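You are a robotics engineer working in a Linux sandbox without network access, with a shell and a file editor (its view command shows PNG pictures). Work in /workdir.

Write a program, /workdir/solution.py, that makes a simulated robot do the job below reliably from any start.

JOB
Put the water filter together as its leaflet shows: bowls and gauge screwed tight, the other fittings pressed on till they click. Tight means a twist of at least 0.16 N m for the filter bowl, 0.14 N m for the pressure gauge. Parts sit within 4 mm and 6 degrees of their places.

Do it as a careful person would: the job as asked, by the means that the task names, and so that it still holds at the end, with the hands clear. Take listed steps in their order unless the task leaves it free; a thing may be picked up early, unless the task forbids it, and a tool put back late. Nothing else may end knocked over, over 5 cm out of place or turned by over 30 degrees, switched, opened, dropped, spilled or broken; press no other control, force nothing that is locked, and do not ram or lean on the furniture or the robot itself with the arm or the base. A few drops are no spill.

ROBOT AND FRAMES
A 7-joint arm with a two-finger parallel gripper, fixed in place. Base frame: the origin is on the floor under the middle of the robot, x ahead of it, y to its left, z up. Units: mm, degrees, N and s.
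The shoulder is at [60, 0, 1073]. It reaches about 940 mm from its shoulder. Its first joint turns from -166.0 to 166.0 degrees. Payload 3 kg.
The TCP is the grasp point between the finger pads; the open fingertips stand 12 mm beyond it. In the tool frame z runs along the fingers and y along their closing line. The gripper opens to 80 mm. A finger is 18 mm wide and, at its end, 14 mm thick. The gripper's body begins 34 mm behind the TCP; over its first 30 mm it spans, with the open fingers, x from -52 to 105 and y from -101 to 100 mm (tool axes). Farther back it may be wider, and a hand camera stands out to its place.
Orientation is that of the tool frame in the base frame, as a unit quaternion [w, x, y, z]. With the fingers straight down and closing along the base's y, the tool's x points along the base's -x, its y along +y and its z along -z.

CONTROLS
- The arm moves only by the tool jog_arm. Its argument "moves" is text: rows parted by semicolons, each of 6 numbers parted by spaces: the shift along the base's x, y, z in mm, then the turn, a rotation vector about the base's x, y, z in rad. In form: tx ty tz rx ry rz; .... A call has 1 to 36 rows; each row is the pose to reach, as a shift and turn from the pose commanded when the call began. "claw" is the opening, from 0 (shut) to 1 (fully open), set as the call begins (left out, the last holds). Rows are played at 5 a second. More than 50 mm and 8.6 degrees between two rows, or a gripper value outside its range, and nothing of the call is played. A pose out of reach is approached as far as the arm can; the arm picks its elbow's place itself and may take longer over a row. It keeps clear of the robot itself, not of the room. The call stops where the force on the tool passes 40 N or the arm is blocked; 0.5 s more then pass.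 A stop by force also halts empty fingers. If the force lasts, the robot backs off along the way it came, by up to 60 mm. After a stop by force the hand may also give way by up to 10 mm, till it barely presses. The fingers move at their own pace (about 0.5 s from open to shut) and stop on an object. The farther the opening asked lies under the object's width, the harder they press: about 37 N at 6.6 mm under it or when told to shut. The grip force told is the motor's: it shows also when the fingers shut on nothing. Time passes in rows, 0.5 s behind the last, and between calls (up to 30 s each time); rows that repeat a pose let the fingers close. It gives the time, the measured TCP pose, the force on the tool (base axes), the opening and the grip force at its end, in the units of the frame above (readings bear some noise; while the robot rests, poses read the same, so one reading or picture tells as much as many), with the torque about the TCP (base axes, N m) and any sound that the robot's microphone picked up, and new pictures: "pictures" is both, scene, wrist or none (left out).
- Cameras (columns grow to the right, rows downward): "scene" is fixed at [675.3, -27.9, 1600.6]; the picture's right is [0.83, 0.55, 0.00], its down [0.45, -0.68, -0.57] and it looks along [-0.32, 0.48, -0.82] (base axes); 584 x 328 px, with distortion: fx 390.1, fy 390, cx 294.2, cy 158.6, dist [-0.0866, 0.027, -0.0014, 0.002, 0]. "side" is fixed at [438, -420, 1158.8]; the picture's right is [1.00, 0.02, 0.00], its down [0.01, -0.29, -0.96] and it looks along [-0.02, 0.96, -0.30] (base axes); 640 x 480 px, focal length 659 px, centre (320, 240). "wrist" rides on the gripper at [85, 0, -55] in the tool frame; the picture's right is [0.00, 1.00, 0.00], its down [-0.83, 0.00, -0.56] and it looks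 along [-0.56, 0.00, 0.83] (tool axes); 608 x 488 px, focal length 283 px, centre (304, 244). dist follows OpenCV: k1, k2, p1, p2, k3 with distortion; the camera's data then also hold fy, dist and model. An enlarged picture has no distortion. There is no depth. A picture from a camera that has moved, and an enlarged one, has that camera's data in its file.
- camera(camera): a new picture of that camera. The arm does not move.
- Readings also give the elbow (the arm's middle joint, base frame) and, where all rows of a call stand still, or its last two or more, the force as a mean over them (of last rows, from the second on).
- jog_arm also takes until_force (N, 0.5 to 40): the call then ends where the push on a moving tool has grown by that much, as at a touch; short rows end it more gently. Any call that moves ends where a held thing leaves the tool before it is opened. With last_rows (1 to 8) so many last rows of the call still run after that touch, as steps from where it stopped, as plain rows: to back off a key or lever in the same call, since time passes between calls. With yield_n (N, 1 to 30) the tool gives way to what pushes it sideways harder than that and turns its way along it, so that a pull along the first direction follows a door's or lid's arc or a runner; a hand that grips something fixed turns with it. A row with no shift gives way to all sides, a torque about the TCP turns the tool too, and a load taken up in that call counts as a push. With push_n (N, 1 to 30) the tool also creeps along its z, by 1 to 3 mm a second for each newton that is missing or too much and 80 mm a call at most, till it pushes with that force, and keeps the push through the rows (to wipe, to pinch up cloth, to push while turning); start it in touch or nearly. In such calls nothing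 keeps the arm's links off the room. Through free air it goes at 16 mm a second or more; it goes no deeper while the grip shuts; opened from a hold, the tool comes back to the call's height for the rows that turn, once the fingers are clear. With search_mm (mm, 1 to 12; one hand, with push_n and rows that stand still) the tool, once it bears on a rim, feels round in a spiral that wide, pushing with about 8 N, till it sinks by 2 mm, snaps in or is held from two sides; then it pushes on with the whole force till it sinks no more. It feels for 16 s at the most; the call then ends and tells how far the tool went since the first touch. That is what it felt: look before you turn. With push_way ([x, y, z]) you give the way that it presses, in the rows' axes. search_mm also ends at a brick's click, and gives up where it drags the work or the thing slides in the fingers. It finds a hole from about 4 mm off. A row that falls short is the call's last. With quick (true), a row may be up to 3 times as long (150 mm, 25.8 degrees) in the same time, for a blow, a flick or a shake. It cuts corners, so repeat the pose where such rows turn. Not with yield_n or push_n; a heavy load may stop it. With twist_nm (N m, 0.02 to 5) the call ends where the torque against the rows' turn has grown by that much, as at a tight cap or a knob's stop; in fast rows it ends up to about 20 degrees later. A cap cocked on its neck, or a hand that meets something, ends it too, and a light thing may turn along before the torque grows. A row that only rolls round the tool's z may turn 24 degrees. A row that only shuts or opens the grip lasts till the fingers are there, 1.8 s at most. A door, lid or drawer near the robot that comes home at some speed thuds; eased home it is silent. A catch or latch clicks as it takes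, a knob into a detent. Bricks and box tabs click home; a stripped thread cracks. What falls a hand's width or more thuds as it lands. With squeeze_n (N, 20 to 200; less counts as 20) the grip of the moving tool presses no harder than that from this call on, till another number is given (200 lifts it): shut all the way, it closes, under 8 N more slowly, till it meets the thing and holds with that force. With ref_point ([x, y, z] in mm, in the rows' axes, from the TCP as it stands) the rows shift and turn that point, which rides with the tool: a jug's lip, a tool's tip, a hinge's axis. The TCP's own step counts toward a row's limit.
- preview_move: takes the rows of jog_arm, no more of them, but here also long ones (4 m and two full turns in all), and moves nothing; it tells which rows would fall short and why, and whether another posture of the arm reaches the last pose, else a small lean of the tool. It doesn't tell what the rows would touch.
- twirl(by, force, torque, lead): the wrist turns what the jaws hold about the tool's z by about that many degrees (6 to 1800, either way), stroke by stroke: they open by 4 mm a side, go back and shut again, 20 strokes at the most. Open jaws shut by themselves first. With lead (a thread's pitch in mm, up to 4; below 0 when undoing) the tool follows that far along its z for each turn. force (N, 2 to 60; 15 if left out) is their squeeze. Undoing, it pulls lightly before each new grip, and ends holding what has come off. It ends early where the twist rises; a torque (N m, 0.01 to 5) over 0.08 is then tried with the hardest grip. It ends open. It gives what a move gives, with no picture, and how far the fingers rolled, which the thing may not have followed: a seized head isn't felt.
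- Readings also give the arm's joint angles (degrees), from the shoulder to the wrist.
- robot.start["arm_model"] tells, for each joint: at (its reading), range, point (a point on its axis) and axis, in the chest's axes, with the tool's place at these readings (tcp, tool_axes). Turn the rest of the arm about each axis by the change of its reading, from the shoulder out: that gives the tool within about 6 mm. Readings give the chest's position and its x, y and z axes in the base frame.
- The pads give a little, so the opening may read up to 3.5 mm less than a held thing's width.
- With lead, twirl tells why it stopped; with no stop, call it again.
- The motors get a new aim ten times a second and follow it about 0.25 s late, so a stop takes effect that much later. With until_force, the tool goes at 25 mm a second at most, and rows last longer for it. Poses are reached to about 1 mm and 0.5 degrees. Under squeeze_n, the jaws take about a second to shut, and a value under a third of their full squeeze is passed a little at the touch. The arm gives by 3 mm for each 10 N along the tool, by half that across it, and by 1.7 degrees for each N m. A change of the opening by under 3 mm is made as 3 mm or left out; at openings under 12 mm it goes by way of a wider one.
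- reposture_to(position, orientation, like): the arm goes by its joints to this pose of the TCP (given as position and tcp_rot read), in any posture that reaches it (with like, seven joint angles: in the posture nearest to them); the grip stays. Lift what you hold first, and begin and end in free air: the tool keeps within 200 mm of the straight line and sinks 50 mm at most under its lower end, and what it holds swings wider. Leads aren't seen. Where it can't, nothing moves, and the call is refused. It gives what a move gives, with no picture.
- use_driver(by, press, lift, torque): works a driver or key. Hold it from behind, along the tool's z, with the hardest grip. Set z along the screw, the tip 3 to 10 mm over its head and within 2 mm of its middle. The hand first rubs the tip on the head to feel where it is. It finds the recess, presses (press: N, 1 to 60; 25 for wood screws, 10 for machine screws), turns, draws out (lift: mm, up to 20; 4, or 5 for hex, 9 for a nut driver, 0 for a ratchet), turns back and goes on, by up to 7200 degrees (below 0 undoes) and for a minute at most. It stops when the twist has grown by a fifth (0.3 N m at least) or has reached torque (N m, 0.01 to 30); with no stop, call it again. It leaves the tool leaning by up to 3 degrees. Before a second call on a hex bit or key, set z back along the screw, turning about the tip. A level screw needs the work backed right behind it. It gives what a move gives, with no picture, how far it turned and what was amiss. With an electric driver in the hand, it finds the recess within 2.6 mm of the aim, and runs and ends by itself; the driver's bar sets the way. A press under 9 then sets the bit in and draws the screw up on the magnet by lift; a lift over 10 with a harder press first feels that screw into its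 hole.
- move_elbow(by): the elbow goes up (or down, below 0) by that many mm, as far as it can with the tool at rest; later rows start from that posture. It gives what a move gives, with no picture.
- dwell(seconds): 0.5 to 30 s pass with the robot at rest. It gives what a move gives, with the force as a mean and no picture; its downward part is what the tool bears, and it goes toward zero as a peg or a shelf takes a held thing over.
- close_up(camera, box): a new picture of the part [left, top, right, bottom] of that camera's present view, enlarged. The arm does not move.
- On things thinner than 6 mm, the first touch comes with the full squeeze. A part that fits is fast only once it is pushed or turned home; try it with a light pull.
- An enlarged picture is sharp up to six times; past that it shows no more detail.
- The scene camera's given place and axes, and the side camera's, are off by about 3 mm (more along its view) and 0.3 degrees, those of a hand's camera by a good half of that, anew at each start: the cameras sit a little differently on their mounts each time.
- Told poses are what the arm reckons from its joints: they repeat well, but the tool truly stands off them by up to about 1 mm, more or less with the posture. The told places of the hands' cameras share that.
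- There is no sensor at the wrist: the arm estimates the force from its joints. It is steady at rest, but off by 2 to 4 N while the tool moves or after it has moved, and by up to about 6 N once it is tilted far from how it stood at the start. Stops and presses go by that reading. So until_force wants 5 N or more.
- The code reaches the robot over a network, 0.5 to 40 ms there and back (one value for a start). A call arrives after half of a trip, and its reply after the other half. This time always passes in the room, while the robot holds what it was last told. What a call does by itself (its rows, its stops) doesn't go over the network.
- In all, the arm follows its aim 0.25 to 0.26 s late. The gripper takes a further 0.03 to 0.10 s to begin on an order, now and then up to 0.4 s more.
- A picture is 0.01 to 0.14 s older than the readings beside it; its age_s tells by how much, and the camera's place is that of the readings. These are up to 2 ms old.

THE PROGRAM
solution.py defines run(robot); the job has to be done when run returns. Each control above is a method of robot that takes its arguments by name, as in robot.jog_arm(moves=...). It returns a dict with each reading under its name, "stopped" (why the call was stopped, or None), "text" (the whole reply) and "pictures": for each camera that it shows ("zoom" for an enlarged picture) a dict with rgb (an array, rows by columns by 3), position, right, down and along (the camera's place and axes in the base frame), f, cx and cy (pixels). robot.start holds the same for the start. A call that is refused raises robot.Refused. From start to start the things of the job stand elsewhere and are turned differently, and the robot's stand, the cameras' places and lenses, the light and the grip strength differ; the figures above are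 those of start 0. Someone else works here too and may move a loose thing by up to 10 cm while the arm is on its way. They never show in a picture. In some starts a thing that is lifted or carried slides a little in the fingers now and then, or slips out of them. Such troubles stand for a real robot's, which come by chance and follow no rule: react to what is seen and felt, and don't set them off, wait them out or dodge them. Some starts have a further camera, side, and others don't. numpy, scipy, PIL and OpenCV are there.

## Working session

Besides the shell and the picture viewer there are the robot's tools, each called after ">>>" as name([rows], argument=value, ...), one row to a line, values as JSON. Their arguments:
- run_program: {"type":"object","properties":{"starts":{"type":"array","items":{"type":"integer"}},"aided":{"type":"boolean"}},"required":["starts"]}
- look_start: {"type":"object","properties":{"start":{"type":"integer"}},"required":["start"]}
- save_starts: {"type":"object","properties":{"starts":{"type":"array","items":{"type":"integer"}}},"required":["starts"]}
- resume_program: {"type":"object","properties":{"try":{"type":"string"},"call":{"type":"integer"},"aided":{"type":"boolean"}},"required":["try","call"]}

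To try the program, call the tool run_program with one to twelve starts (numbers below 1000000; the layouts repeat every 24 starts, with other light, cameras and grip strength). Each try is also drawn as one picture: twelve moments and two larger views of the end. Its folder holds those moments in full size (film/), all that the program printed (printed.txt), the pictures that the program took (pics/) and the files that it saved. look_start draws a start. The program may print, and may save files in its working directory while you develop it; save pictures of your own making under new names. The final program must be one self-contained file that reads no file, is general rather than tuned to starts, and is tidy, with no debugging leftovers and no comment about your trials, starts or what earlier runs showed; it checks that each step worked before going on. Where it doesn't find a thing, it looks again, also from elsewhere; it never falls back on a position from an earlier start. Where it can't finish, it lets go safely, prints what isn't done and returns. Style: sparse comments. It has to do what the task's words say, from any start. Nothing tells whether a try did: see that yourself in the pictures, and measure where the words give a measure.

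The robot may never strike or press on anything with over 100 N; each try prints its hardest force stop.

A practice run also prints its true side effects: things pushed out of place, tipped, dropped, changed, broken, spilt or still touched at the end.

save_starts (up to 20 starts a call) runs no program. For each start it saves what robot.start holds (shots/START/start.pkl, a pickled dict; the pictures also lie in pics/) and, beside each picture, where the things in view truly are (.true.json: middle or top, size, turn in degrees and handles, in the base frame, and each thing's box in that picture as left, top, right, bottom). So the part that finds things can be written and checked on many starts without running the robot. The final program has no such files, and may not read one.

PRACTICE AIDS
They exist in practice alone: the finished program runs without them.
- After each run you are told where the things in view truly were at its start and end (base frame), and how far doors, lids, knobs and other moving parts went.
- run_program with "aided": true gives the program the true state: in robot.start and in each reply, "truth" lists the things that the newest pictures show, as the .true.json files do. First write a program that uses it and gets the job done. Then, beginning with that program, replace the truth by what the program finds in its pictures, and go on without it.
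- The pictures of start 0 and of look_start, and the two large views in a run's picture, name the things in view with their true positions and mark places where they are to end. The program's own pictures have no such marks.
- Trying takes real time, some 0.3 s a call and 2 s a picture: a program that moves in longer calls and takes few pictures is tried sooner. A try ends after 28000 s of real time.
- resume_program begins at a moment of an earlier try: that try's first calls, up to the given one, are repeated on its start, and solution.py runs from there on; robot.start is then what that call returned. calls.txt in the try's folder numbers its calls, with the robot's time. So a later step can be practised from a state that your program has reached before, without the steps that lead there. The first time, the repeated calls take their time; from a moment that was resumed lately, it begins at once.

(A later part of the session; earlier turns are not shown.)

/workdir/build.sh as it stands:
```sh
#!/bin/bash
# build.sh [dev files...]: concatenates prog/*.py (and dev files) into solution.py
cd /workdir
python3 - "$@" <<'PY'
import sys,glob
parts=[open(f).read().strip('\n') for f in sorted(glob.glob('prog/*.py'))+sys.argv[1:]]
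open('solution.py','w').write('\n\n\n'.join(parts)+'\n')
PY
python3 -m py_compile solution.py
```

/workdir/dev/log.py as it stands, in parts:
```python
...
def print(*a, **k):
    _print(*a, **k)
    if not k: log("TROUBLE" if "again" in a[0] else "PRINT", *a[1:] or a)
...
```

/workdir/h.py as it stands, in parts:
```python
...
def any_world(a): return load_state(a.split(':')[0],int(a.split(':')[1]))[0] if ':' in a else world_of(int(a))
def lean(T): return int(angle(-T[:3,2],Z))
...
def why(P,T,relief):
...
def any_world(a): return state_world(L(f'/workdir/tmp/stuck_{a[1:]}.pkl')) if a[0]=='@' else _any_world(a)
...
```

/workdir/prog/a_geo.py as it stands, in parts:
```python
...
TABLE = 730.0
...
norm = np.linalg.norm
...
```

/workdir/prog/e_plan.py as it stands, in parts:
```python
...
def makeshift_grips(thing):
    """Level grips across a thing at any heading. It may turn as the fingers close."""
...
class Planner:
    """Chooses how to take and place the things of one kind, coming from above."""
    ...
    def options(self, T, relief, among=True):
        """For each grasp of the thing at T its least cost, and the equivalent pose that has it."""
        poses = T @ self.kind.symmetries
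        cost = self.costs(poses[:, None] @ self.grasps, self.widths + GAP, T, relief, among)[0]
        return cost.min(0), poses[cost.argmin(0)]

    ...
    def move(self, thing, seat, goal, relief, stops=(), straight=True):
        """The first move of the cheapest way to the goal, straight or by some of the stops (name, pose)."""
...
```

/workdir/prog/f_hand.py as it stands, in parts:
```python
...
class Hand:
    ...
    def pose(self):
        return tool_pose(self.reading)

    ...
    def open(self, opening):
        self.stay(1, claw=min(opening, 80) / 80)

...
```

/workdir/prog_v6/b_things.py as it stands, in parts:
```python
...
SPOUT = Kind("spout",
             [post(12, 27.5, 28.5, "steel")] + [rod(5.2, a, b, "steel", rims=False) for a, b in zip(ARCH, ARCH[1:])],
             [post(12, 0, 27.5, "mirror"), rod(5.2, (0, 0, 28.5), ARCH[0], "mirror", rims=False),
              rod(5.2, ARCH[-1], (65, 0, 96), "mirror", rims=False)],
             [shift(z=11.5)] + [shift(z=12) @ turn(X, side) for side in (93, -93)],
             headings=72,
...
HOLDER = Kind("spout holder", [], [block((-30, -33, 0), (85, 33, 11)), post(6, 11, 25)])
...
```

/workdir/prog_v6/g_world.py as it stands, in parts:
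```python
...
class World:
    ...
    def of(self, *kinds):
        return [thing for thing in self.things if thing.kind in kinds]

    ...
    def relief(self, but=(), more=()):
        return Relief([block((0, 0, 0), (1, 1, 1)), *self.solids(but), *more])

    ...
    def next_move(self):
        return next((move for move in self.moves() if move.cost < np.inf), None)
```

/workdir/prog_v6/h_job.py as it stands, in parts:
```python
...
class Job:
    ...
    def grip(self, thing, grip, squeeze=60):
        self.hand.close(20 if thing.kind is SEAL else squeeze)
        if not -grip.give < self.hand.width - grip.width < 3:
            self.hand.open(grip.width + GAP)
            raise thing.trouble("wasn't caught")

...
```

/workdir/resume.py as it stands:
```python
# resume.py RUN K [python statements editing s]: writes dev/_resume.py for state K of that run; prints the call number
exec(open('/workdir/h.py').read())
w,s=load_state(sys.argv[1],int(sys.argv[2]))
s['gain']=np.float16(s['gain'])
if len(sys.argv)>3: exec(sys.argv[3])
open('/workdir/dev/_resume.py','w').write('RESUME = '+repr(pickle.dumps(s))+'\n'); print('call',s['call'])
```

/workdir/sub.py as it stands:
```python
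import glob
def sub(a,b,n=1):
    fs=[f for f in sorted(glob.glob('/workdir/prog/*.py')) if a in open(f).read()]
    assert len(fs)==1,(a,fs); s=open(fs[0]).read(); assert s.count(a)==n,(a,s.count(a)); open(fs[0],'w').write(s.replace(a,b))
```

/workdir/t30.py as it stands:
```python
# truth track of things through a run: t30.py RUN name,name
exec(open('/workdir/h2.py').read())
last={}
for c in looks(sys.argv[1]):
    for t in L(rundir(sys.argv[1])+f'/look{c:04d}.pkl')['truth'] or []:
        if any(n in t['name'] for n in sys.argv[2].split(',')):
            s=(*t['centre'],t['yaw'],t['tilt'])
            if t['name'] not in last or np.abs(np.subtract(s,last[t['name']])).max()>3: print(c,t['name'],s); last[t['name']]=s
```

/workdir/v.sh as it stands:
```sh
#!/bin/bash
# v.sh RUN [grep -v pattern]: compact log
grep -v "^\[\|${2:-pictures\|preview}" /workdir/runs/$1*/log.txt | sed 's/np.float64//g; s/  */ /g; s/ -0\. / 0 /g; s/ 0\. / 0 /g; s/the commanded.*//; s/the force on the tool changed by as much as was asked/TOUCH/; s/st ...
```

```bash
cd /workdir && export OMP_NUM_THREADS=1 && cat > e.py <<'E'
from sub import sub
sub('''                    cost = np.ptp(y) / 10 + abs(aside) / 5 + norm(spot - thing.middle) / 30
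''','''                    skew = max(np.ptp(y) - 2 * radius, 0)
                    cost = skew / 1.5 + np.ptp(y) / 10 + abs(aside) / 5 + norm(spot - thing.middle) / 30
''')
E
python3 e.py; grep -n "def makeshift_grips" -A20 prog/e_plan.py | tail -9; cat > t72.py <<'E'
exec(open('/workdir/h.py').read())
for a in sys.argv[1:]:
    w=any_world(a); t=time.time(); m=w.next_move()
    print(a,m.thing.kind.name,m.goal,round(m.cost,1),'width',round(m.grip.width,1),'at',m.grasp[:3,3],'lean',lean(m.source@m.grasp),'makeshift',m.grip not in m.thing.kind.grips,round(time.time()-t))
E
grep -H "MAKESHIFT" runs/0[3-6]*/log.txt | cut -c1-140 | tail -20; grep -n "^\[7[0-9]\]\|^take spout" runs/066_start124/log.txt | cut -c1-80 | tail -16; python3 t72.py 066_start124:66
```

```text
86-                y = y[(np.abs(x) < 11) & (np.abs(y) < 45)]
87-                if np.ptp(y) < 80 - GAP:
88-                    skew = max(np.ptp(y) - 2 * radius, 0)
89-                    cost = skew / 1.5 + np.ptp(y) / 10 + abs(aside) / 5 + norm(spot - thing.middle) / 30
90-                    frame = inv(thing.pose) @ frame @ shift(y=(y.min() + y.max()) / 2)
91-                    grips.append(Grip(frame, np.ptp(y), cost, give=np.ptp(y) - 5))
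92-    return grips
93-
94-
runs/039_start100/log.txt:take ceramic cartridge at [274.3 415.8 749. ] -> table cost 6.9 lean 7,7 grip MAKESHIFT 48
runs/039_start100/log.txt:take ceramic cartridge at [329.8 339.9 749. ] -> table cost 5.9 lean 7,7 grip MAKESHIFT 46
runs/039_start100/log.txt:take ceramic cartridge at [328.2 332.6 749. ] -> table cost 6.7 lean 7,7 grip MAKESHIFT 45
runs/039_start100/log.txt:take spout at [553.5 635.7 801.5] -> table cost 5.0 lean 0,0 grip MAKESHIFT 27
runs/039_start100/log.txt:take filter bowl at [150.2 661.3 758.5] -> table cost 8.5 lean 0,0 grip MAKESHIFT 66
runs/039_start100/log.txt:take filter bowl at [534.5 561.4 758.5] -> table cost 8.8 lean 7,7 grip MAKESHIFT 60
runs/039_start100/log.txt:take filter bowl at [121.  583.  758.5] -> table cost 9.2 lean 7,7 grip MAKESHIFT 67
runs/039_start100/log.txt:take filter bowl at [636.5 479.5 758.5] -> table cost 9.6 lean 7,7 grip MAKESHIFT 68
runs/039_start100/log.txt:take spout at [286.3 543.5 826.5] -> table cost 6.0 lean 0,0 grip MAKESHIFT 28
runs/039_start100/log.txt:take inlet elbow at [206.1 516.  740. ] -> table cost 4.8 lean 0,0 grip MAKESHIFT 35
runs/039_start103/log.txt:take seal at [439.1 718.7 745. ] -> table cost 6.6 lean 22,22 grip MAKESHIFT 32
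runs/039_start99/log.txt:take filter bowl at [666.3 396.6 758.5] -> table cost 8.8 lean 0,0 grip MAKESHIFT 66
runs/039_start99/log.txt:take filter bowl at [322.5 536.9 758.5] -> table cost 6.4 lean 0,0 grip MAKESHIFT 57
runs/039_start99/log.txt:take filter bowl at [324.7 528.4 758.5] -> table cost 7.8 lean 0,0 grip MAKESHIFT 65
runs/039_start99/log.txt:take filter bowl at [341.4 527.2 758.5] -> table cost 7.6 lean 7,7 grip MAKESHIFT 62
runs/039_start99/log.txt:take filter bowl at [698.6 538.4 758.5] -> table cost 13.6 lean 45,45 grip MAKESHIFT 63
runs/039_start99/log.txt:take filter bowl at [268.2 462.  758.5] -> table cost 7.0 lean 0,0 grip MAKESHIFT 61
runs/039_start99/log.txt:take inlet elbow at [250.7 596.9 740. ] -> table cost 6.8 lean 15,15 grip MAKESHIFT 33
runs/066_start124/log.txt:take spout at [359.7 256.4 738.2] -> table cost 6.5 lean 0,0 grip MAKESHIFT 20
runs/066_start124/log.txt:take spout at [315.4 409.7 738.2] -> table cost 3.4 lean 0,0 grip MAKESHIFT 13
769:take spout at [359.7 256.4 738.2] -> table cost 6.5 lean 0,0 grip MAKESHIFT 
798:take spout at [ 87.3 616.9 738.2] -> stub cost 9.0 lean 3,89 grip 2
807:[70] call 655 cpu 309
819:[71] call 663 cpu 310
820:take spout at [381.6 437.4 836.9] -> seat cost 0.1 lean 7,7 grip 1
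828:[72] call 672 cpu 312
832:[73] call 674 cpu 312
837:[74] call 678 cpu 312
849:[75] call 690 cpu 359
850:take spout at [315.4 409.7 738.2] -> table cost 3.4 lean 0,0 grip MAKESHIFT 
858:[76] call 699 cpu 363
864:[77] call 704 cpu 363
877:[78] call 716 cpu 393
878:take spout at [102.3 628.6 739.6] -> stub cost 6.5 lean 25,67 grip 3
886:[79] call 725 cpu 394
899:take spout at [373.7 442.5 836.9] -> seat cost 0.0 lean 0,0 grip 1
066_start124:66 spout table 12.5 width 19.5 at [ 0.3  7.3 99.8] lean 0 makeshift True 3
```

```bash
cd /workdir && export OMP_NUM_THREADS=1 && cat > t73.py <<'E'
exec(open('/workdir/h.py').read())
w=any_world('066_start124:66'); t=w.of(SPOUT)[0]
kind=replace(t.kind,grips=makeshift_grips(t),is_round=False)
P=Planner(arm,kind); rel=w.relief([t])
c=P.options(t.pose,rel)[0]
ok=np.nonzero(c<np.inf)[0]
for k in ok[np.argsort((c+P.prior)[ok])][:40:3]: print(P.grasps[k][:3,3],round(P.widths[k],1),round(c[k],1),round(P.prior[k],1),lean(t.pose@P.grasps[k]))
print(len(ok),P.widths[ok].min())
narrow=[g for g in kind.grips if g.width<13]
for g in narrow:
    if g.frame[2,3]>125: print(g.frame[:3,3],round(g.width,1),why(Planner(arm,replace(kind,grips=[g])),t.pose,rel))
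print(w.of(HOLDER)[0].pose[:3,3],t.pose)
E
python3 t73.py 2>&1 | head -50 | cut -c1-140
```

```text
[ 0.3  7.3 99.8] 19.5 1.2 10.7 0
[ 0.3  7.3 99.8] 19.5 2.6 10.7 0
[-0.2  7.  94.1] 19.0 8.5 9.4 0
[ 0.4  7.3 85.7] 28.5 3.0 17.4 0
[ 0.7  6.9 78.4] 44.5 0.6 28.7 7
[-0.8  7.  79.4] 44.5 1.7 28.7 7
[ 0.9  7.4 87.1] 44.5 1.2 29.7 7
[-0.8  7.  79.4] 44.5 2.8 28.7 7
[ 0.3  7.5 72.6] 44.5 7.0 29.7 0
25 13.341303662429482
[ 22.5   1.4 139. ] 12.5 ik 30/50 lean 0-90 tipT 0 bodyT 0 ownT 0 ownB 0 links 0 tips 0 body 0 
[ 22.5   1.4 139. ] 12.5 ik 30/50 lean 0-90 tipT 0 bodyT 0 ownT 0 ownB 0 links 0 tips 0 body 0 
[ 25.2   1.4 139.7] 11.8 ik 30/50 lean 0-90 tipT 0 bodyT 0 ownT 0 ownB 0 links 0 tips 0 body 0 
[ 30.3   1.4 140. ] 12.8 ik 30/50 lean 0-90 tipT 0 bodyT 0 ownT 0 ownB 0 links 0 tips 0 body 0 
[ 35.2   1.4 139.8] 12.7 ik 30/50 lean 0-90 tipT 0 bodyT 0 ownT 0 ownB 0 links 0 tips 0 body 0 
[ 30.3   1.4 140. ] 12.8 ik 30/50 lean 0-90 tipT 0 bodyT 0 ownT 0 ownB 0 links 0 tips 0 body 0 
[ 25.2   1.4 139.7] 11.8 ik 30/50 lean 0-90 tipT 0 bodyT 0 ownT 0 ownB 0 links 0 tips 0 body 0 
[ 35.2   1.4 139.8] 12.7 ik 30/50 lean 0-90 tipT 0 bodyT 0 ownT 0 ownB 0 links 0 tips 0 body 0 
[ 40.    1.4 139.6] 11.9 ik 30/50 lean 0-90 tipT 0 bodyT 0 ownT 0 ownB 0 links 0 tips 0 body 0 
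[ 40.    1.4 139.6] 11.9 ik 30/50 lean 0-90 tipT 0 bodyT 0 ownT 0 ownB 0 links 0 tips 0 body 0 
[334.8 322.6 730. ] [[  0.8   0.    0.6 291.7]
 [  0.6  -0.   -0.8 295.3]
 [ -0.    1.   -0.1 742. ]
 [  0.    0.    0.    1. ]]
```

```bash
cd /workdir && export OMP_NUM_THREADS=1 && cat > e.py <<'E'
from sub import sub
sub("spot[2] = max(spot[2], points[:, 2].min() + 7.5)","spot[2] = max(spot[2], max(points[:, 2].min(), TABLE) + 7.5)")
sub('''    def close(self, squeeze):
''','''    def inch_shut(self):
        """Closes in small steps, so that a thing that is met askew swings round gently."""
        for opening in np.arange(self.width - 3, 11, -3):
            self.open(opening)
            if self.width > opening + 2.5:
                return

    def close(self, squeeze):
''')
sub('''        self.grip(move.thing, move.grip)
        off = ''','''        if move.grip not in move.thing.kind.grips:
            self.hand.inch_shut()
        self.grip(move.thing, move.grip)
        off = ''')
E
python3 e.py; python3 t72.py 066_start124:66 066_start124:75;  python3 resume.py 066_start124 66 && ./build.sh dev/log.py dev/_resume.py
```

```text
066_start124:66 spout table 5.9 width 11.9 at [ 64.2   8.5 114.3] lean 0 makeshift True 3
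066_start124:75 spout table 4.6 width 12.2 at [  0.3   8.2 109.3] lean 0 makeshift True 3
call 618
```

>>> resume_program(try="066_start124", call=618, aided=true)

```text
start 124: the program ran to its end; ended at 1626 s after 145 calls; force stops 1, the hardest at 40 N; side effects: none; picture: runs/069_start124/film.png
truly, at the start (base frame, mm): filter base middle [354.0, 573.0, 770.0], turned -45.0 degrees; cartridge seal middle [336.0, 762.0, 736.0], turned 57.0 degrees; sediment cartridge middle [72.0, 584.0, 777.0], turned 58.0 degrees; cartridge seal middle [39.0, 669.0, 736.0], turned -52.0 degrees; carbon cartridge middle [159.0, 775.0, 777.0], turned 80.0 degrees; cartridge seal middle [186.0, 638.0, 736.0], turned 128.0 degrees; ceramic cartridge middle [293.0, 449.0, 777.0], turned -138.0 degrees; filter bowl middle [535.0, 561.0, 758.0], turned -110.0 degrees; filter bowl middle [448.0, 675.0, 758.0], turned 156.0 degrees; filter bowl middle [636.0, 480.0, 758.0], turned 9.0 degrees; inlet elbow middle [206.0, 516.0, 740.0], turned -129.0 degrees; pressure gauge middle [142.0, 699.0, 744.0], turned 3.0 degrees; drain cap middle [385.0, 373.0, 740.0], turned 161.0 degrees; tap knob middle [519.0, 436.0, 742.0], turned -44.0 degrees; filter spout middle [355.0, 303.0, 815.0], turned -47.0 degrees; spout holder middle [353.0, 306.0, 743.0], turned -47.0 degrees
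truly, at the end (base frame, mm): filter base middle [351.0, 566.0, 770.0], turned -44.0 degrees; sediment cartridge middle [308.0, 644.0, 837.0], turned 60.0 degrees; cartridge seal middle [368.0, 584.0, 784.0], turned 158.0 degrees; carbon cartridge middle [368.0, 584.0, 837.0], turned -114.0 degrees; cartridge seal middle [308.0, 644.0, 784.0], turned 84.0 degrees; ceramic cartridge middle [429.0, 525.0, 837.0], turned 178.0 degrees; filter bowl middle [308.0, 644.0, 828.0], turned 10.0 degrees; filter bowl middle [369.0, 584.0, 828.0], turned -73.0 degrees; filter bowl middle [430.0, 525.0, 828.0], turned 9.0 degrees; inlet elbow middle [242.0, 613.0, 778.0], turned -45.0 degrees; pressure gauge middle [284.0, 572.0, 776.0], turned 4.0 degrees; drain cap middle [321.0, 536.0, 772.0], turned -8.0 degrees; tap knob middle [358.0, 499.0, 774.0], turned 167.0 degrees; filter spout middle [416.0, 442.0, 836.0], turned -45.0 degrees; spout holder middle [381.0, 330.0, 743.0], turned -72.0 degrees
Looking again: stopped in row 6: the held thing left the tool; the commanded pose is now the measured one
The filter is put together.
```

```bash
cd /workdir; W=170 ./v.sh 069_start124 | grep -v "^ base\|in hand\|fit seat" | sed -n 1,24p; W=150 ./v.sh 069_start124 | grep -v "^ #\|^ base\|in hand\|fit seat"; python3 t30.py 069_start124 "spout holder"
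```

```text
take spout at [359.7 256.4 738.2] -> table cost 5.8 lean 00 grip MAKESHIFT 12
 #619 n1 {claw: (0.27)} p[253.8 422.1 1098.3] F[-0.2 -1.6 -2.1] w22.0 g0 q[62 -28 3 155 -22 22 -145] 
 #621 n30 {} p[413.5 246.5 811.5] F[0.3 -1.2 -0.4] w22.0 g0 q[34 13 1 150 0 17 5] 
 #624 n14 {} p[413.5 245.8 804.8] F[0.6 -0.6 -1.5] w22.0 g0 q[15 15 17 150 -15 16 -75] 
 #626 n14 {uf: 8} p[412.3 249.8 745.2] F[1.7 -1.0 0.0] w22.0 g0 q[22 26 8 146 -23 9 -68] 
 #627 n1 {claw: (0.24)} p[412.2 249.7 745.3] F[1.6 -1.1 0.0] w18.9 g0 q[22 26 8 146 -23 9 -68] 
 #628 n1 {claw: (0.2)} p[412.2 249.7 745.3] F[1.7 -1.1 0.1] w16.1 g0 q[22 26 8 146 -23 9 -68] 
 #629 n1 {claw: (0.16)} p[412.2 249.7 745.3] F[1.4 -1.2 0.0] w13.0 g0 q[22 26 8 146 -23 9 -68] 
 #630 n4 {claw: 0 squeeze_n: 60} p[412.2 249.7 745.2] F[1.7 -0.7 0.0] w9.3 g39 q[22 26 8 146 -23 8 -67] 
deliver spout table
 #632 n26 {} p[67.9 590.8 787.4] F[0.6 -1.3 -0.9] w9.3 g38 q[84 34 5 117 -6 29 93] 
 #633 n15 {uf: 6} p[67.7 590.5 744.4] F[0.5 -2.4 -0.6] w9.3 g39 q[85 40 4 115 -7 25 94] 
 #634 n1 {claw: (0.27)} p[67.5 590.5 743.7] F[0.4 -2.7 -1.6] w22.3 g0 q[85 40 4 115 -7 25 94] 
 #635 n3 {} p[67.7 589.9 803.9] F[0.5 -0.8 -2.3] w22.3 g0 q[84 32 5 118 -6 30 93] 
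survey
 #637 n36 {} p[136.4 637.0 1052.6] F[0.6 -2.0 -2.0] w22.3 g0 q[68 8 16 120 -20 30 -85] 
 #638 n9 {} p[155.1 634.2 1097.3] F[0.4 0.2 -1.5] w22.3 g0 q[62 3 20 123 -25 23 -145] 
 #641 n5 {} p[100.5 569.5 1097.4] F[-1.3 -2.3 -2.6] w22.3 g0 q[64 -9 21 137 -18 20 -148] 
 #644 n13 {} p[452.9 395.7 1098.2] F[0.2 -0.7 -2.1] w22.3 g0 q[42 -11 2 139 -23 21 -145] 
 #647 n7 {} p[255.6 423.1 1099.2] F[0.9 -1.6 -0.7] w22.3 g0 q[58 -28 7 154 -16 22 -150] 
 refind spout True doubts 1 moved [ 4.9 -14. -1.4] 6.2 err [-3.3 -4.2 -0.8] tilt 93.0/94 yaw -87.8/-88.0
 missing [] leaflets 1
take spout at [104.9 624.4 738.2] -> stub cost 7.8 lean 1082 grip 2
 #649 n1 {claw: 0.26} p[256.1 423.4 1099.2] F[-0.1 -1.3 -0.8] w22.3 g0 q[59 -28 7 154 -16 22 -150] 
take spout at [359.7 256.4 738.2] -> table cost 5.8 lean 00 grip MAKESHIFT 12
deliver spout table
survey
 refind spout True doubts 1 moved [ 4.9 -14. -1.4] 6.2 err [-3.3 -4.2 -0.8] tilt 93.0/94 yaw -87.8/-88.0
 missing [] leaflets 1
take spout at [104.9 624.4 738.2] -> stub cost 7.8 lean 1082 grip 2
deliver spout stub
take spout at [375. 442. 836.9] -> seat cost 0.0 lean 00 grip 1
deliver spout seat
TROUBLE row 6: the held thing left the tool; 
survey
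 missing [] leaflets 1
take spout at [331.3 409.7 738.2] -> table cost 4.4 lean 00 grip MAKESHIFT 12
deliver spout table
survey
 refind spout True doubts 1 moved [-2.1 2.9 0 ] 3.6 err [-1.5 -4.2 0.6] tilt 93.0/94 yaw -62.7/-63.0
 missing [] leaflets 1
take spout at [105.4 630.4 739.6] -> stub cost 6.5 lean 2567 grip 3
deliver spout stub
take spout at [373.3 442.8 836.9] -> seat cost 0.0 lean 00 grip 1
deliver spout seat
PRINT The filter is put together.
622 spout holder (354.0, 306.0, 743.0, -48.0, 0)
645 spout holder (381.0, 330.0, 743.0, -72.0, 0)
```

```bash
cd /workdir && W=150 ./v.sh 066_start128 | grep -B8 -A3 "in the way"; echo ======; W=130 ./v.sh 066_start140 | grep -v "^ #\|^ base\|in hand\|missing \[\]" | head -70
```

```text
 #528 n17 {} p[354.2 519.1 867.4] F[-1.5 -1.5 2.1] w48.3 g0 q[74 25 -13 118 -4 37 87] 
 #529 n14 {uf: 10} p[354.0 520.5 805.1] F[-0.1 0.1 0.3] w48.3 g0 q[73 33 -11 117 -2 30 86] 
 follow inlet elbow True score 0.93 share 0.63 moved [ 1. -1.8 0 ] 2.4 err [ 1.2 -0.9 0 ] tilt 90.0/91 yaw -108.4/71.0
 #531 n14 {uf: 8} p[355.3 519.0 744.9] F[-1.1 -0.7 -0.2] w48.3 g0 q[71 41 -10 115 -2 24 84] 
 #532 n4 {claw: 0 squeeze_n: 60} p[355.3 519.0 745.0] F[-1.0 -0.8 -0.1] w36.7 g37 q[71 40 -10 115 -2 24 84] 
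deliver inlet elbow table
 #534 n15 {} p[294.3 578.2 785.7] F[-0.2 -0.1 0.3] w36.7 g37 q[57 37 10 114 -18 23 20] 
 #535 n15 {uf: 6} p[294.6 580.1 767.5] F[-0.3 0.7 9.5] w0.0 g28 q[57 40 10 113 -19 21 21] row 10: TOUCH; 
TROUBLE something is in the way
 #536 n3 {} p[294.5 580.0 767.5] F[-0.4 0.6 9.3] w0.0 g28 q[57 40 10 113 -19 21 21] 
 #537 n1 {claw: 0.12} p[294.4 579.7 767.9] F[-2.2 -0.9 -0.9] w10.0 g0 q[57 40 10 113 -19 21 21] 
 #538 n15 {} p[294.1 578.2 1055.5] F[-0.2 0.0 0.6] w10.0 g0 q[50 11 20 110 -6 54 12] 
======
survey
take filter bowl at [516.6 384.1 758.5] -> table cost 6.2 lean 1575 grip 0
 follow filter bowl False score 0.11 share 0.82 moved [0. 0 0.] 0.0 err [ 55.6 -58.9 0.5] tilt 90.0/90 yaw 133.8/-136.0
TROUBLE the filter bowl isnt where it was
survey
 refind filter bowl True doubts 1 moved [-55.3 59.4 0 ] 0.3 err [0.1 0.3 0.5] tilt 90.0/90 yaw 133.6/-136.0
take filter bowl at [461.1 443.3 758.5] -> table cost 11.0 lean 3360 grip 1
 follow filter bowl True score 0.46 share 0.77 moved [-0.6 -0.2 0 ] 0.1 err [-0.4 0.2 0.5] tilt 90.0/90 yaw 133.6/-136.0
deliver filter bowl table
survey
 refind filter bowl True doubts 1 moved [ 0.1 0.5 0 ] 0.0 err [-0.5 0.3 0 ] tilt 0.0/0 yaw 0.0/152.0
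take filter base at [459.1 608.9 770. ] -> table cost 0.9 lean 2222 grip 0
deliver filter base table
survey
 refind filter bowl True doubts 1 moved [-0.1 -0.4 0 ] 0.0 err [-0.6 -0.1 0 ] tilt 0.0/0 yaw 0.0/152.0
take seal at [199.7 521.6 736. ] -> seat cost 0.5 lean 00 grip 0
 follow seal True score 0.91 share 1.00 moved [ 0.5 1. 0 ] 0.0 err [ 0.2 0.5 0 ] tilt 0.0/0 yaw 0.0/-62.0
deliver seal seat
 fit seat seal score 0.85>0.89 share 0.84 by [-1.1 -0.7 -1.3] [ 0.1 -0.1 0 ] err [-0.3 0.1 -1.3] tilt 0.1/0 yaw -64.9/-177.0
take seal at [197.1 702.1 736. ] -> seat cost 1.5 lean 00 grip 0
 follow seal True score 0.91 share 1.00 moved [ 0.7 -0.1 0 ] 0.0 err [-1.2 -1.1 0 ] tilt 0.0/0 yaw -0.0/107.0
deliver seal seat
 fit seat seal score 0.11>0.24 share 1.00 by [-0.5 -0.2 8.5] [ 0 0 0.] err [ -0.4 0.8 -16.5] tilt 0.0/17 yaw -64.8/-151.0
TROUBLE the seal isnt in its place
survey
 refind filter bowl True doubts 1 moved [-0.1 0.1 0 ] 0.0 err [-0.7 0 0 ] tilt 0.0/0 yaw 0.0/152.0
take seal at [482.1 561.1 792.5] -> seat cost 0.5 lean 00 grip 0
deliver seal seat
 fit seat seal score 0.10>0.28 share 1.00 by [ 0.1 0.6 10.8] [-0. 0 0.] err [ -0.1 1. -13.2] tilt 0.0/14 yaw -64.8/-151.0
TROUBLE the seal isnt in its place
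survey
 refind filter bowl True doubts 1 moved [ 0.2 -0.2 0 ] 0.0 err [-0.6 -0.2 0 ] tilt 0.0/0 yaw 0.0/152.0
take seal at [483.4 561.4 794.8] -> seat cost 0.5 lean 00 grip 0
deliver seal seat
 fit seat seal score 0.11>0.25 share 0.97 by [-0.7 0 8.7] [ 0 0 0.] err [ 0 0.7 -14.3] tilt 0.0/11 yaw -64.7/177.0
TROUBLE the seal isnt in its place
survey
 refind filter bowl True doubts 1 moved [ 0.1 0.2 0 ] 0.0 err [-0.4 0.1 0 ] tilt 0.0/0 yaw -0.0/152.0
take seal at [483. 562.2 792.7] -> seat cost 0.5 lean 00 grip 0
TROUBLE the seal wasnt caught
survey
 refind filter bowl True doubts 1 moved [-0.2 0 0. ] 0.0 err [-0.7 0.1 0 ] tilt 0.0/0 yaw -0.0/152.0
 fit seat seal score 0.82>0.82 share 3.59 by [ 0.3 0 0.6] [-0. 0 0.] err [-1.1 0.3 0.6] tilt 0.0/0 yaw -64.6/176.0
take seal at [482.9 561.3 784.6] -> seat cost 0.5 lean 00 grip 0
deliver seal seat
 fit seat seal score 0.89>0.87 share 0.84 by [-0.8 0.9 -1.6] [-0.1 -0.1 0 ] err [ 0 0.3 -1.6] tilt 0.1/0 yaw -64.7/124.0
take seal at [359.9 748.6 736. ] -> seat cost 2.2 lean 77 grip 1
 follow seal True score 0.91 share 1.00 moved [ 1. -1.4 0 ] 0.0 err [-1.1 -0.8 0 ] tilt 0.0/0 yaw -0.0/95.0
deliver seal seat
 fit seat seal score 0.88>0.89 share 0.85 by [-1. -0.4 -1.2] [ 0 -0.2 0 ] err [-0.7 0.6 -1.2] tilt 0.2/0 yaw -66.0/149.0
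take sediment cartridge at [146.4 646.8 777.5] -> seat cost 0.0 lean 00 grip 0
 follow sediment cartridge True score 0.90 share 1.00 moved [-0.1 0.8 0 ] 0.0 err [-1.7 -0.4 0.5] tilt 0.0/0 yaw -0.0/31.0
deliver sediment cartridge seat
 fit seat sediment cartridge score 0.85>0.86 share 0.66 by [ 0 0.2 -1.2] [ 0 0 -0.] err [-0.3 -0.2 -0.7] tilt 0.0/0 yaw -65.9/145.
take filter bowl at [603.1 664.4 758.5] -> table cost 10.5 lean 4545 grip 0
 follow filter bowl True score 0.77 share 0.86 moved [ 1. -1.1 0 ] 0.4 err [-0.4 0.1 0.5] tilt 90.0/90 yaw 112.3/-69.0
deliver filter bowl table
survey
 refind filter bowl True doubts 1 moved [ 0.5 -0.6 0 ] 0.0 err [-0.1 0.2 0 ] tilt 0.0/0 yaw -0.0/19.0
 refind filter bowl True doubts 1 moved [ 0.1 0.2 0 ] 0.0 err [-0.5 0.3 0 ] tilt 0.0/0 yaw -0.0/152.0
take ceramic cartridge at [281.3 706.8 777.5] -> seat cost 0.0 lean 00 grip 0
 follow ceramic cartridge True score 0.79 share 1.00 moved [ 1.4 1.1 0 ] 0.0 err [-0.3 0.9 0.5] tilt 0.0/0 yaw -0.0/-47.0
deliver ceramic cartridge seat
 fit seat ceramic cartridge score 0.60>0.93 share 1.00 by [-0.9 0.4 -1.7] [0.1 0.4 0 ] err [-0.6 0.3 -1.2] tilt 0.4/0 yaw -66.0/-1
take carbon cartridge at [333.4 821.1 777.5] -> seat cost 2.1 lean 3029 grip 0
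 follow carbon cartridge True score 0.82 share 1.00 moved [ 1.5 -0.6 0 ] 0.0 err [-0.2 -0.4 0.5] tilt 0.0/0 yaw -0.0/111.0
deliver carbon cartridge seat
 fit seat carbon cartridge score 0.72>0.83 share 0.94 by [-2. -1.2 -1.3] [-0. 0.4 0 ] err [-0.1 0.7 -0.8] tilt 0.4/0 yaw -65.7/-17
take filter bowl at [179.9 627.2 796. ] -> seat cost 0.0 lean 00 grip 0
 follow filter bowl True score 0.77 share 0.72 moved [ 0.1 -0.6 0 ] 0.0 err [-0.1 -0.4 0 ] tilt 0.0/0 yaw -0.0/19.0
```

```bash
cd /workdir && W=170 ./v.sh 066_start140 | awk '/take seal at \[197.1/{p=1} /take seal at \[359.9/{p=0} p' | grep -v "^ base\|missing\|refind\|^survey" | awk '!/#.*\{\} p\[[-0-9. ]* 1[01][0-9][0-9]\.[0-9]\]/' | sed 's/ q\[[-0-9 ]*\]//' | head -60
```

```text
take seal at [197.1 702.1 736. ] -> seat cost 1.5 lean 00 grip 0
 #102 n1 {claw: 0.5} p[446.6 637.4 855.1] F[-1.0 0.4 -2.2] w39.5 g0 
 #104 n20 {} p[197.5 702.7 849.1] F[0.3 -0.7 0.1] w39.5 g0 
 #105 n9 {uf: 10} p[197.0 702.6 808.5] F[-2.0 0.0 0.6] w39.5 g0 
 follow seal True score 0.91 share 1.00 moved [ 0.7 -0.1 0 ] 0.0 err [-1.2 -1.1 0 ] tilt 0.0/0 yaw -0.0/107.0
 #107 n13 {uf: 8} p[198.2 702.2 748.6] F[-1.7 -0.8 -0.6] w39.5 g0 
 #108 n4 {claw: 0 squeeze_n: 20} p[198.1 702.1 748.5] F[-1.6 -1.1 -0.2] w26.4 g18 
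deliver seal seat
 #110 n22 {} p[484.1 560.3 849.3] F[0.0 -1.3 -0.5] w26.4 g17 
 in hand: err [-0.6 0 0.1] tilt 0.5/0 yaw 115.1/-154.0
 #112 n20 {uf: 6} p[484.0 559.8 827.0] F[-1.8 -1.3 0.7] w26.4 g18 row 11: TOUCH; 
 #113 n8 {push_n: 10 search_mm: 5} p[482.9 558.8 820.5] F[0.1 0.2 -1.1] w29.6 g22 row 8: it sank and bears again or is held from two sides; 
 #114 n1 {claw: 0.5} p[482.9 558.7 820.4] F[-0.3 -0.2 -1.3] w39.7 g0 
 #115 n3 {} p[483.2 558.4 879.8] F[-0.6 0.5 -1.7] w39.7 g0 
 fit seat seal score 0.11>0.24 share 1.00 by [-0.5 -0.2 8.5] [ 0 0 0.] err [ -0.4 0.8 -16.5] tilt 0.0/17 yaw -64.8/-151.0
TROUBLE the seal isnt in its place
 #117 n3 {} p[483.4 558.6 880.0] F[-0.9 0.0 -0.9] w39.7 g0 
 #118 n1 {claw: 0.62} p[483.4 558.6 880.0] F[-1.0 0.1 -0.8] w49.8 g0 
 #120 n1 {position: [470.27102513404213 542.1136310813621 1110.0] like: [52.869060648367594 23.038024702746682 0.0 81.13831225033235 0.1639552856691541 75.90511929764126 
take seal at [482.1 561.1 792.5] -> seat cost 0.5 lean 00 grip 0
 #133 n1 {claw: 0.5} p[344.4 425.2 1098.1] F[-0.5 0.8 0.2] w41.6 g0 
 #135 n36 {} p[482.6 561.9 870.5] F[-0.8 -0.4 -0.8] w41.6 g0 
 #137 n15 {uf: 8} p[482.0 561.0 805.1] F[-1.6 -0.5 -0.5] w41.6 g0 
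 #138 n4 {claw: 0 squeeze_n: 20} p[481.7 560.3 804.7] F[-2.9 -3.4 0.7] w31.4 g20 
deliver seal seat
 #140 n4 {} p[482.1 561.1 849.4] F[-1.2 0.9 -1.4] w31.4 g20 
 in hand: err [ -1.9 0 -15.9] tilt 0.5/15 yaw -19.6/-151.0
 #142 n20 {uf: 6} p[482.3 561.7 811.7] F[-1.6 -0.4 -1.4] w31.4 g20 row 16: TOUCH; 
 #143 n8 {push_n: 10 search_mm: 5} p[481.4 560.2 804.3] F[0.0 0.9 -0.8] w31.4 g19 row 8: it sank and bears again or is held from two sides; 
 #144 n1 {claw: 0.5} p[481.3 560.1 804.2] F[-0.6 0.3 -0.9] w40.3 g0 
 #145 n3 {} p[481.5 560.3 863.9] F[-1.9 -0.5 -1.0] w40.3 g0 
 fit seat seal score 0.10>0.28 share 1.00 by [ 0.1 0.6 10.8] [-0. 0 0.] err [ -0.1 1. -13.2] tilt 0.0/14 yaw -64.8/-151.0
TROUBLE the seal isnt in its place
 #147 n3 {} p[481.6 560.5 863.9] F[-1.8 -0.4 -0.8] w40.3 g0 
 #148 n1 {claw: 0.63} p[481.6 560.5 863.9] F[-1.8 -0.4 -0.8] w50.4 g0 
 #150 n1 {position: [468.69096429245906 543.3058773263696 1110.0] like: [53.059089640172395 22.94924144432299 0.0 81.33185284532047 0.012297682554508586 75.53445925365759
take seal at [483.4 561.4 794.8] -> seat cost 0.5 lean 00 grip 0
 #163 n1 {claw: 0.5} p[359.4 427.0 1098.6] F[-1.2 1.0 0.1] w42.2 g0 
 #165 n15 {} p[484.0 561.8 883.0] F[-0.7 -0.8 -1.4] w39.1 g0 
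 #167 n17 {uf: 8} p[485.3 560.8 806.9] F[-0.3 -1.0 -0.9] w39.1 g0 
 #168 n4 {claw: 0 squeeze_n: 20} p[484.1 560.2 807.1] F[-2.9 -2.8 0.1] w30.0 g20 
deliver seal seat
 #170 n8 {} p[482.2 561.4 849.9] F[-1.0 -1.6 -1.3] w30.0 g20 
 in hand: err [ -0.9 -0.7 -13.4] tilt 0.4/11 yaw 100.4/179.0
 #172 n20 {uf: 6} p[482.9 561.4 814.5] F[-1.0 -1.1 0.1] w30.0 g20 row 16: TOUCH; 
 #173 n8 {push_n: 10 search_mm: 5} p[482.9 559.5 805.0] F[-1.3 0.1 0.6] w30.0 g20 row 8: it sank and bears again or is held from two sides; 
 #174 n1 {claw: 0.5} p[482.8 559.4 804.9] F[-2.1 -0.4 -0.6] w40.1 g0 
 #175 n3 {} p[482.7 559.8 865.5] F[-0.7 -0.5 -1.3] w40.1 g0 
 fit seat seal score 0.11>0.25 share 0.97 by [-0.7 0 8.7] [ 0 0 0.] err [ 0 0.7 -14.3] tilt 0.0/11 yaw -64.7/177.0
TROUBLE the seal isnt in its place
 #177 n3 {} p[482.8 559.8 865.3] F[-0.8 -0.7 -1.4] w40.1 g0 
 #178 n1 {claw: 0.63} p[482.8 559.8 865.2] F[-0.7 -0.6 -1.3] w50.0 g0 
 #180 n1 {position: [469.94442463895723 542.3606620046347 1110.0] like: [52.90356470089108 23.038024702746696 0.0 81.13831225033226 0.16395528566915388 75.90511929764132 
take seal at [483. 562.2 792.7] -> seat cost 0.5 lean 00 grip 0
 #193 n1 {claw: 0.5} p[304.8 453.4 1098.9] F[-0.6 0.2 -0.3] w42.0 g0 
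 #195 n36 {} p[475.2 560.6 897.3] F[-1.3 0.1 -0.6] w39.0 g0 
 #196 n3 {} p[482.8 562.7 869.8] F[-1.1 0.0 -0.4] w39.0 g0 
 #198 n14 {uf: 8} p[482.2 561.8 804.9] F[-1.0 -1.0 -0.6] w39.0 g0 
 #199 n4 {claw: 0 squeeze_n: 20} p[482.2 561.6 805.0] F[-1.5 -0.9 -0.9] w11.8 g22 
 #200 n1 {claw: 0.5} p[482.2 561.6 805.0] F[-1.5 -0.7 -0.9] w39.7 g0 
```

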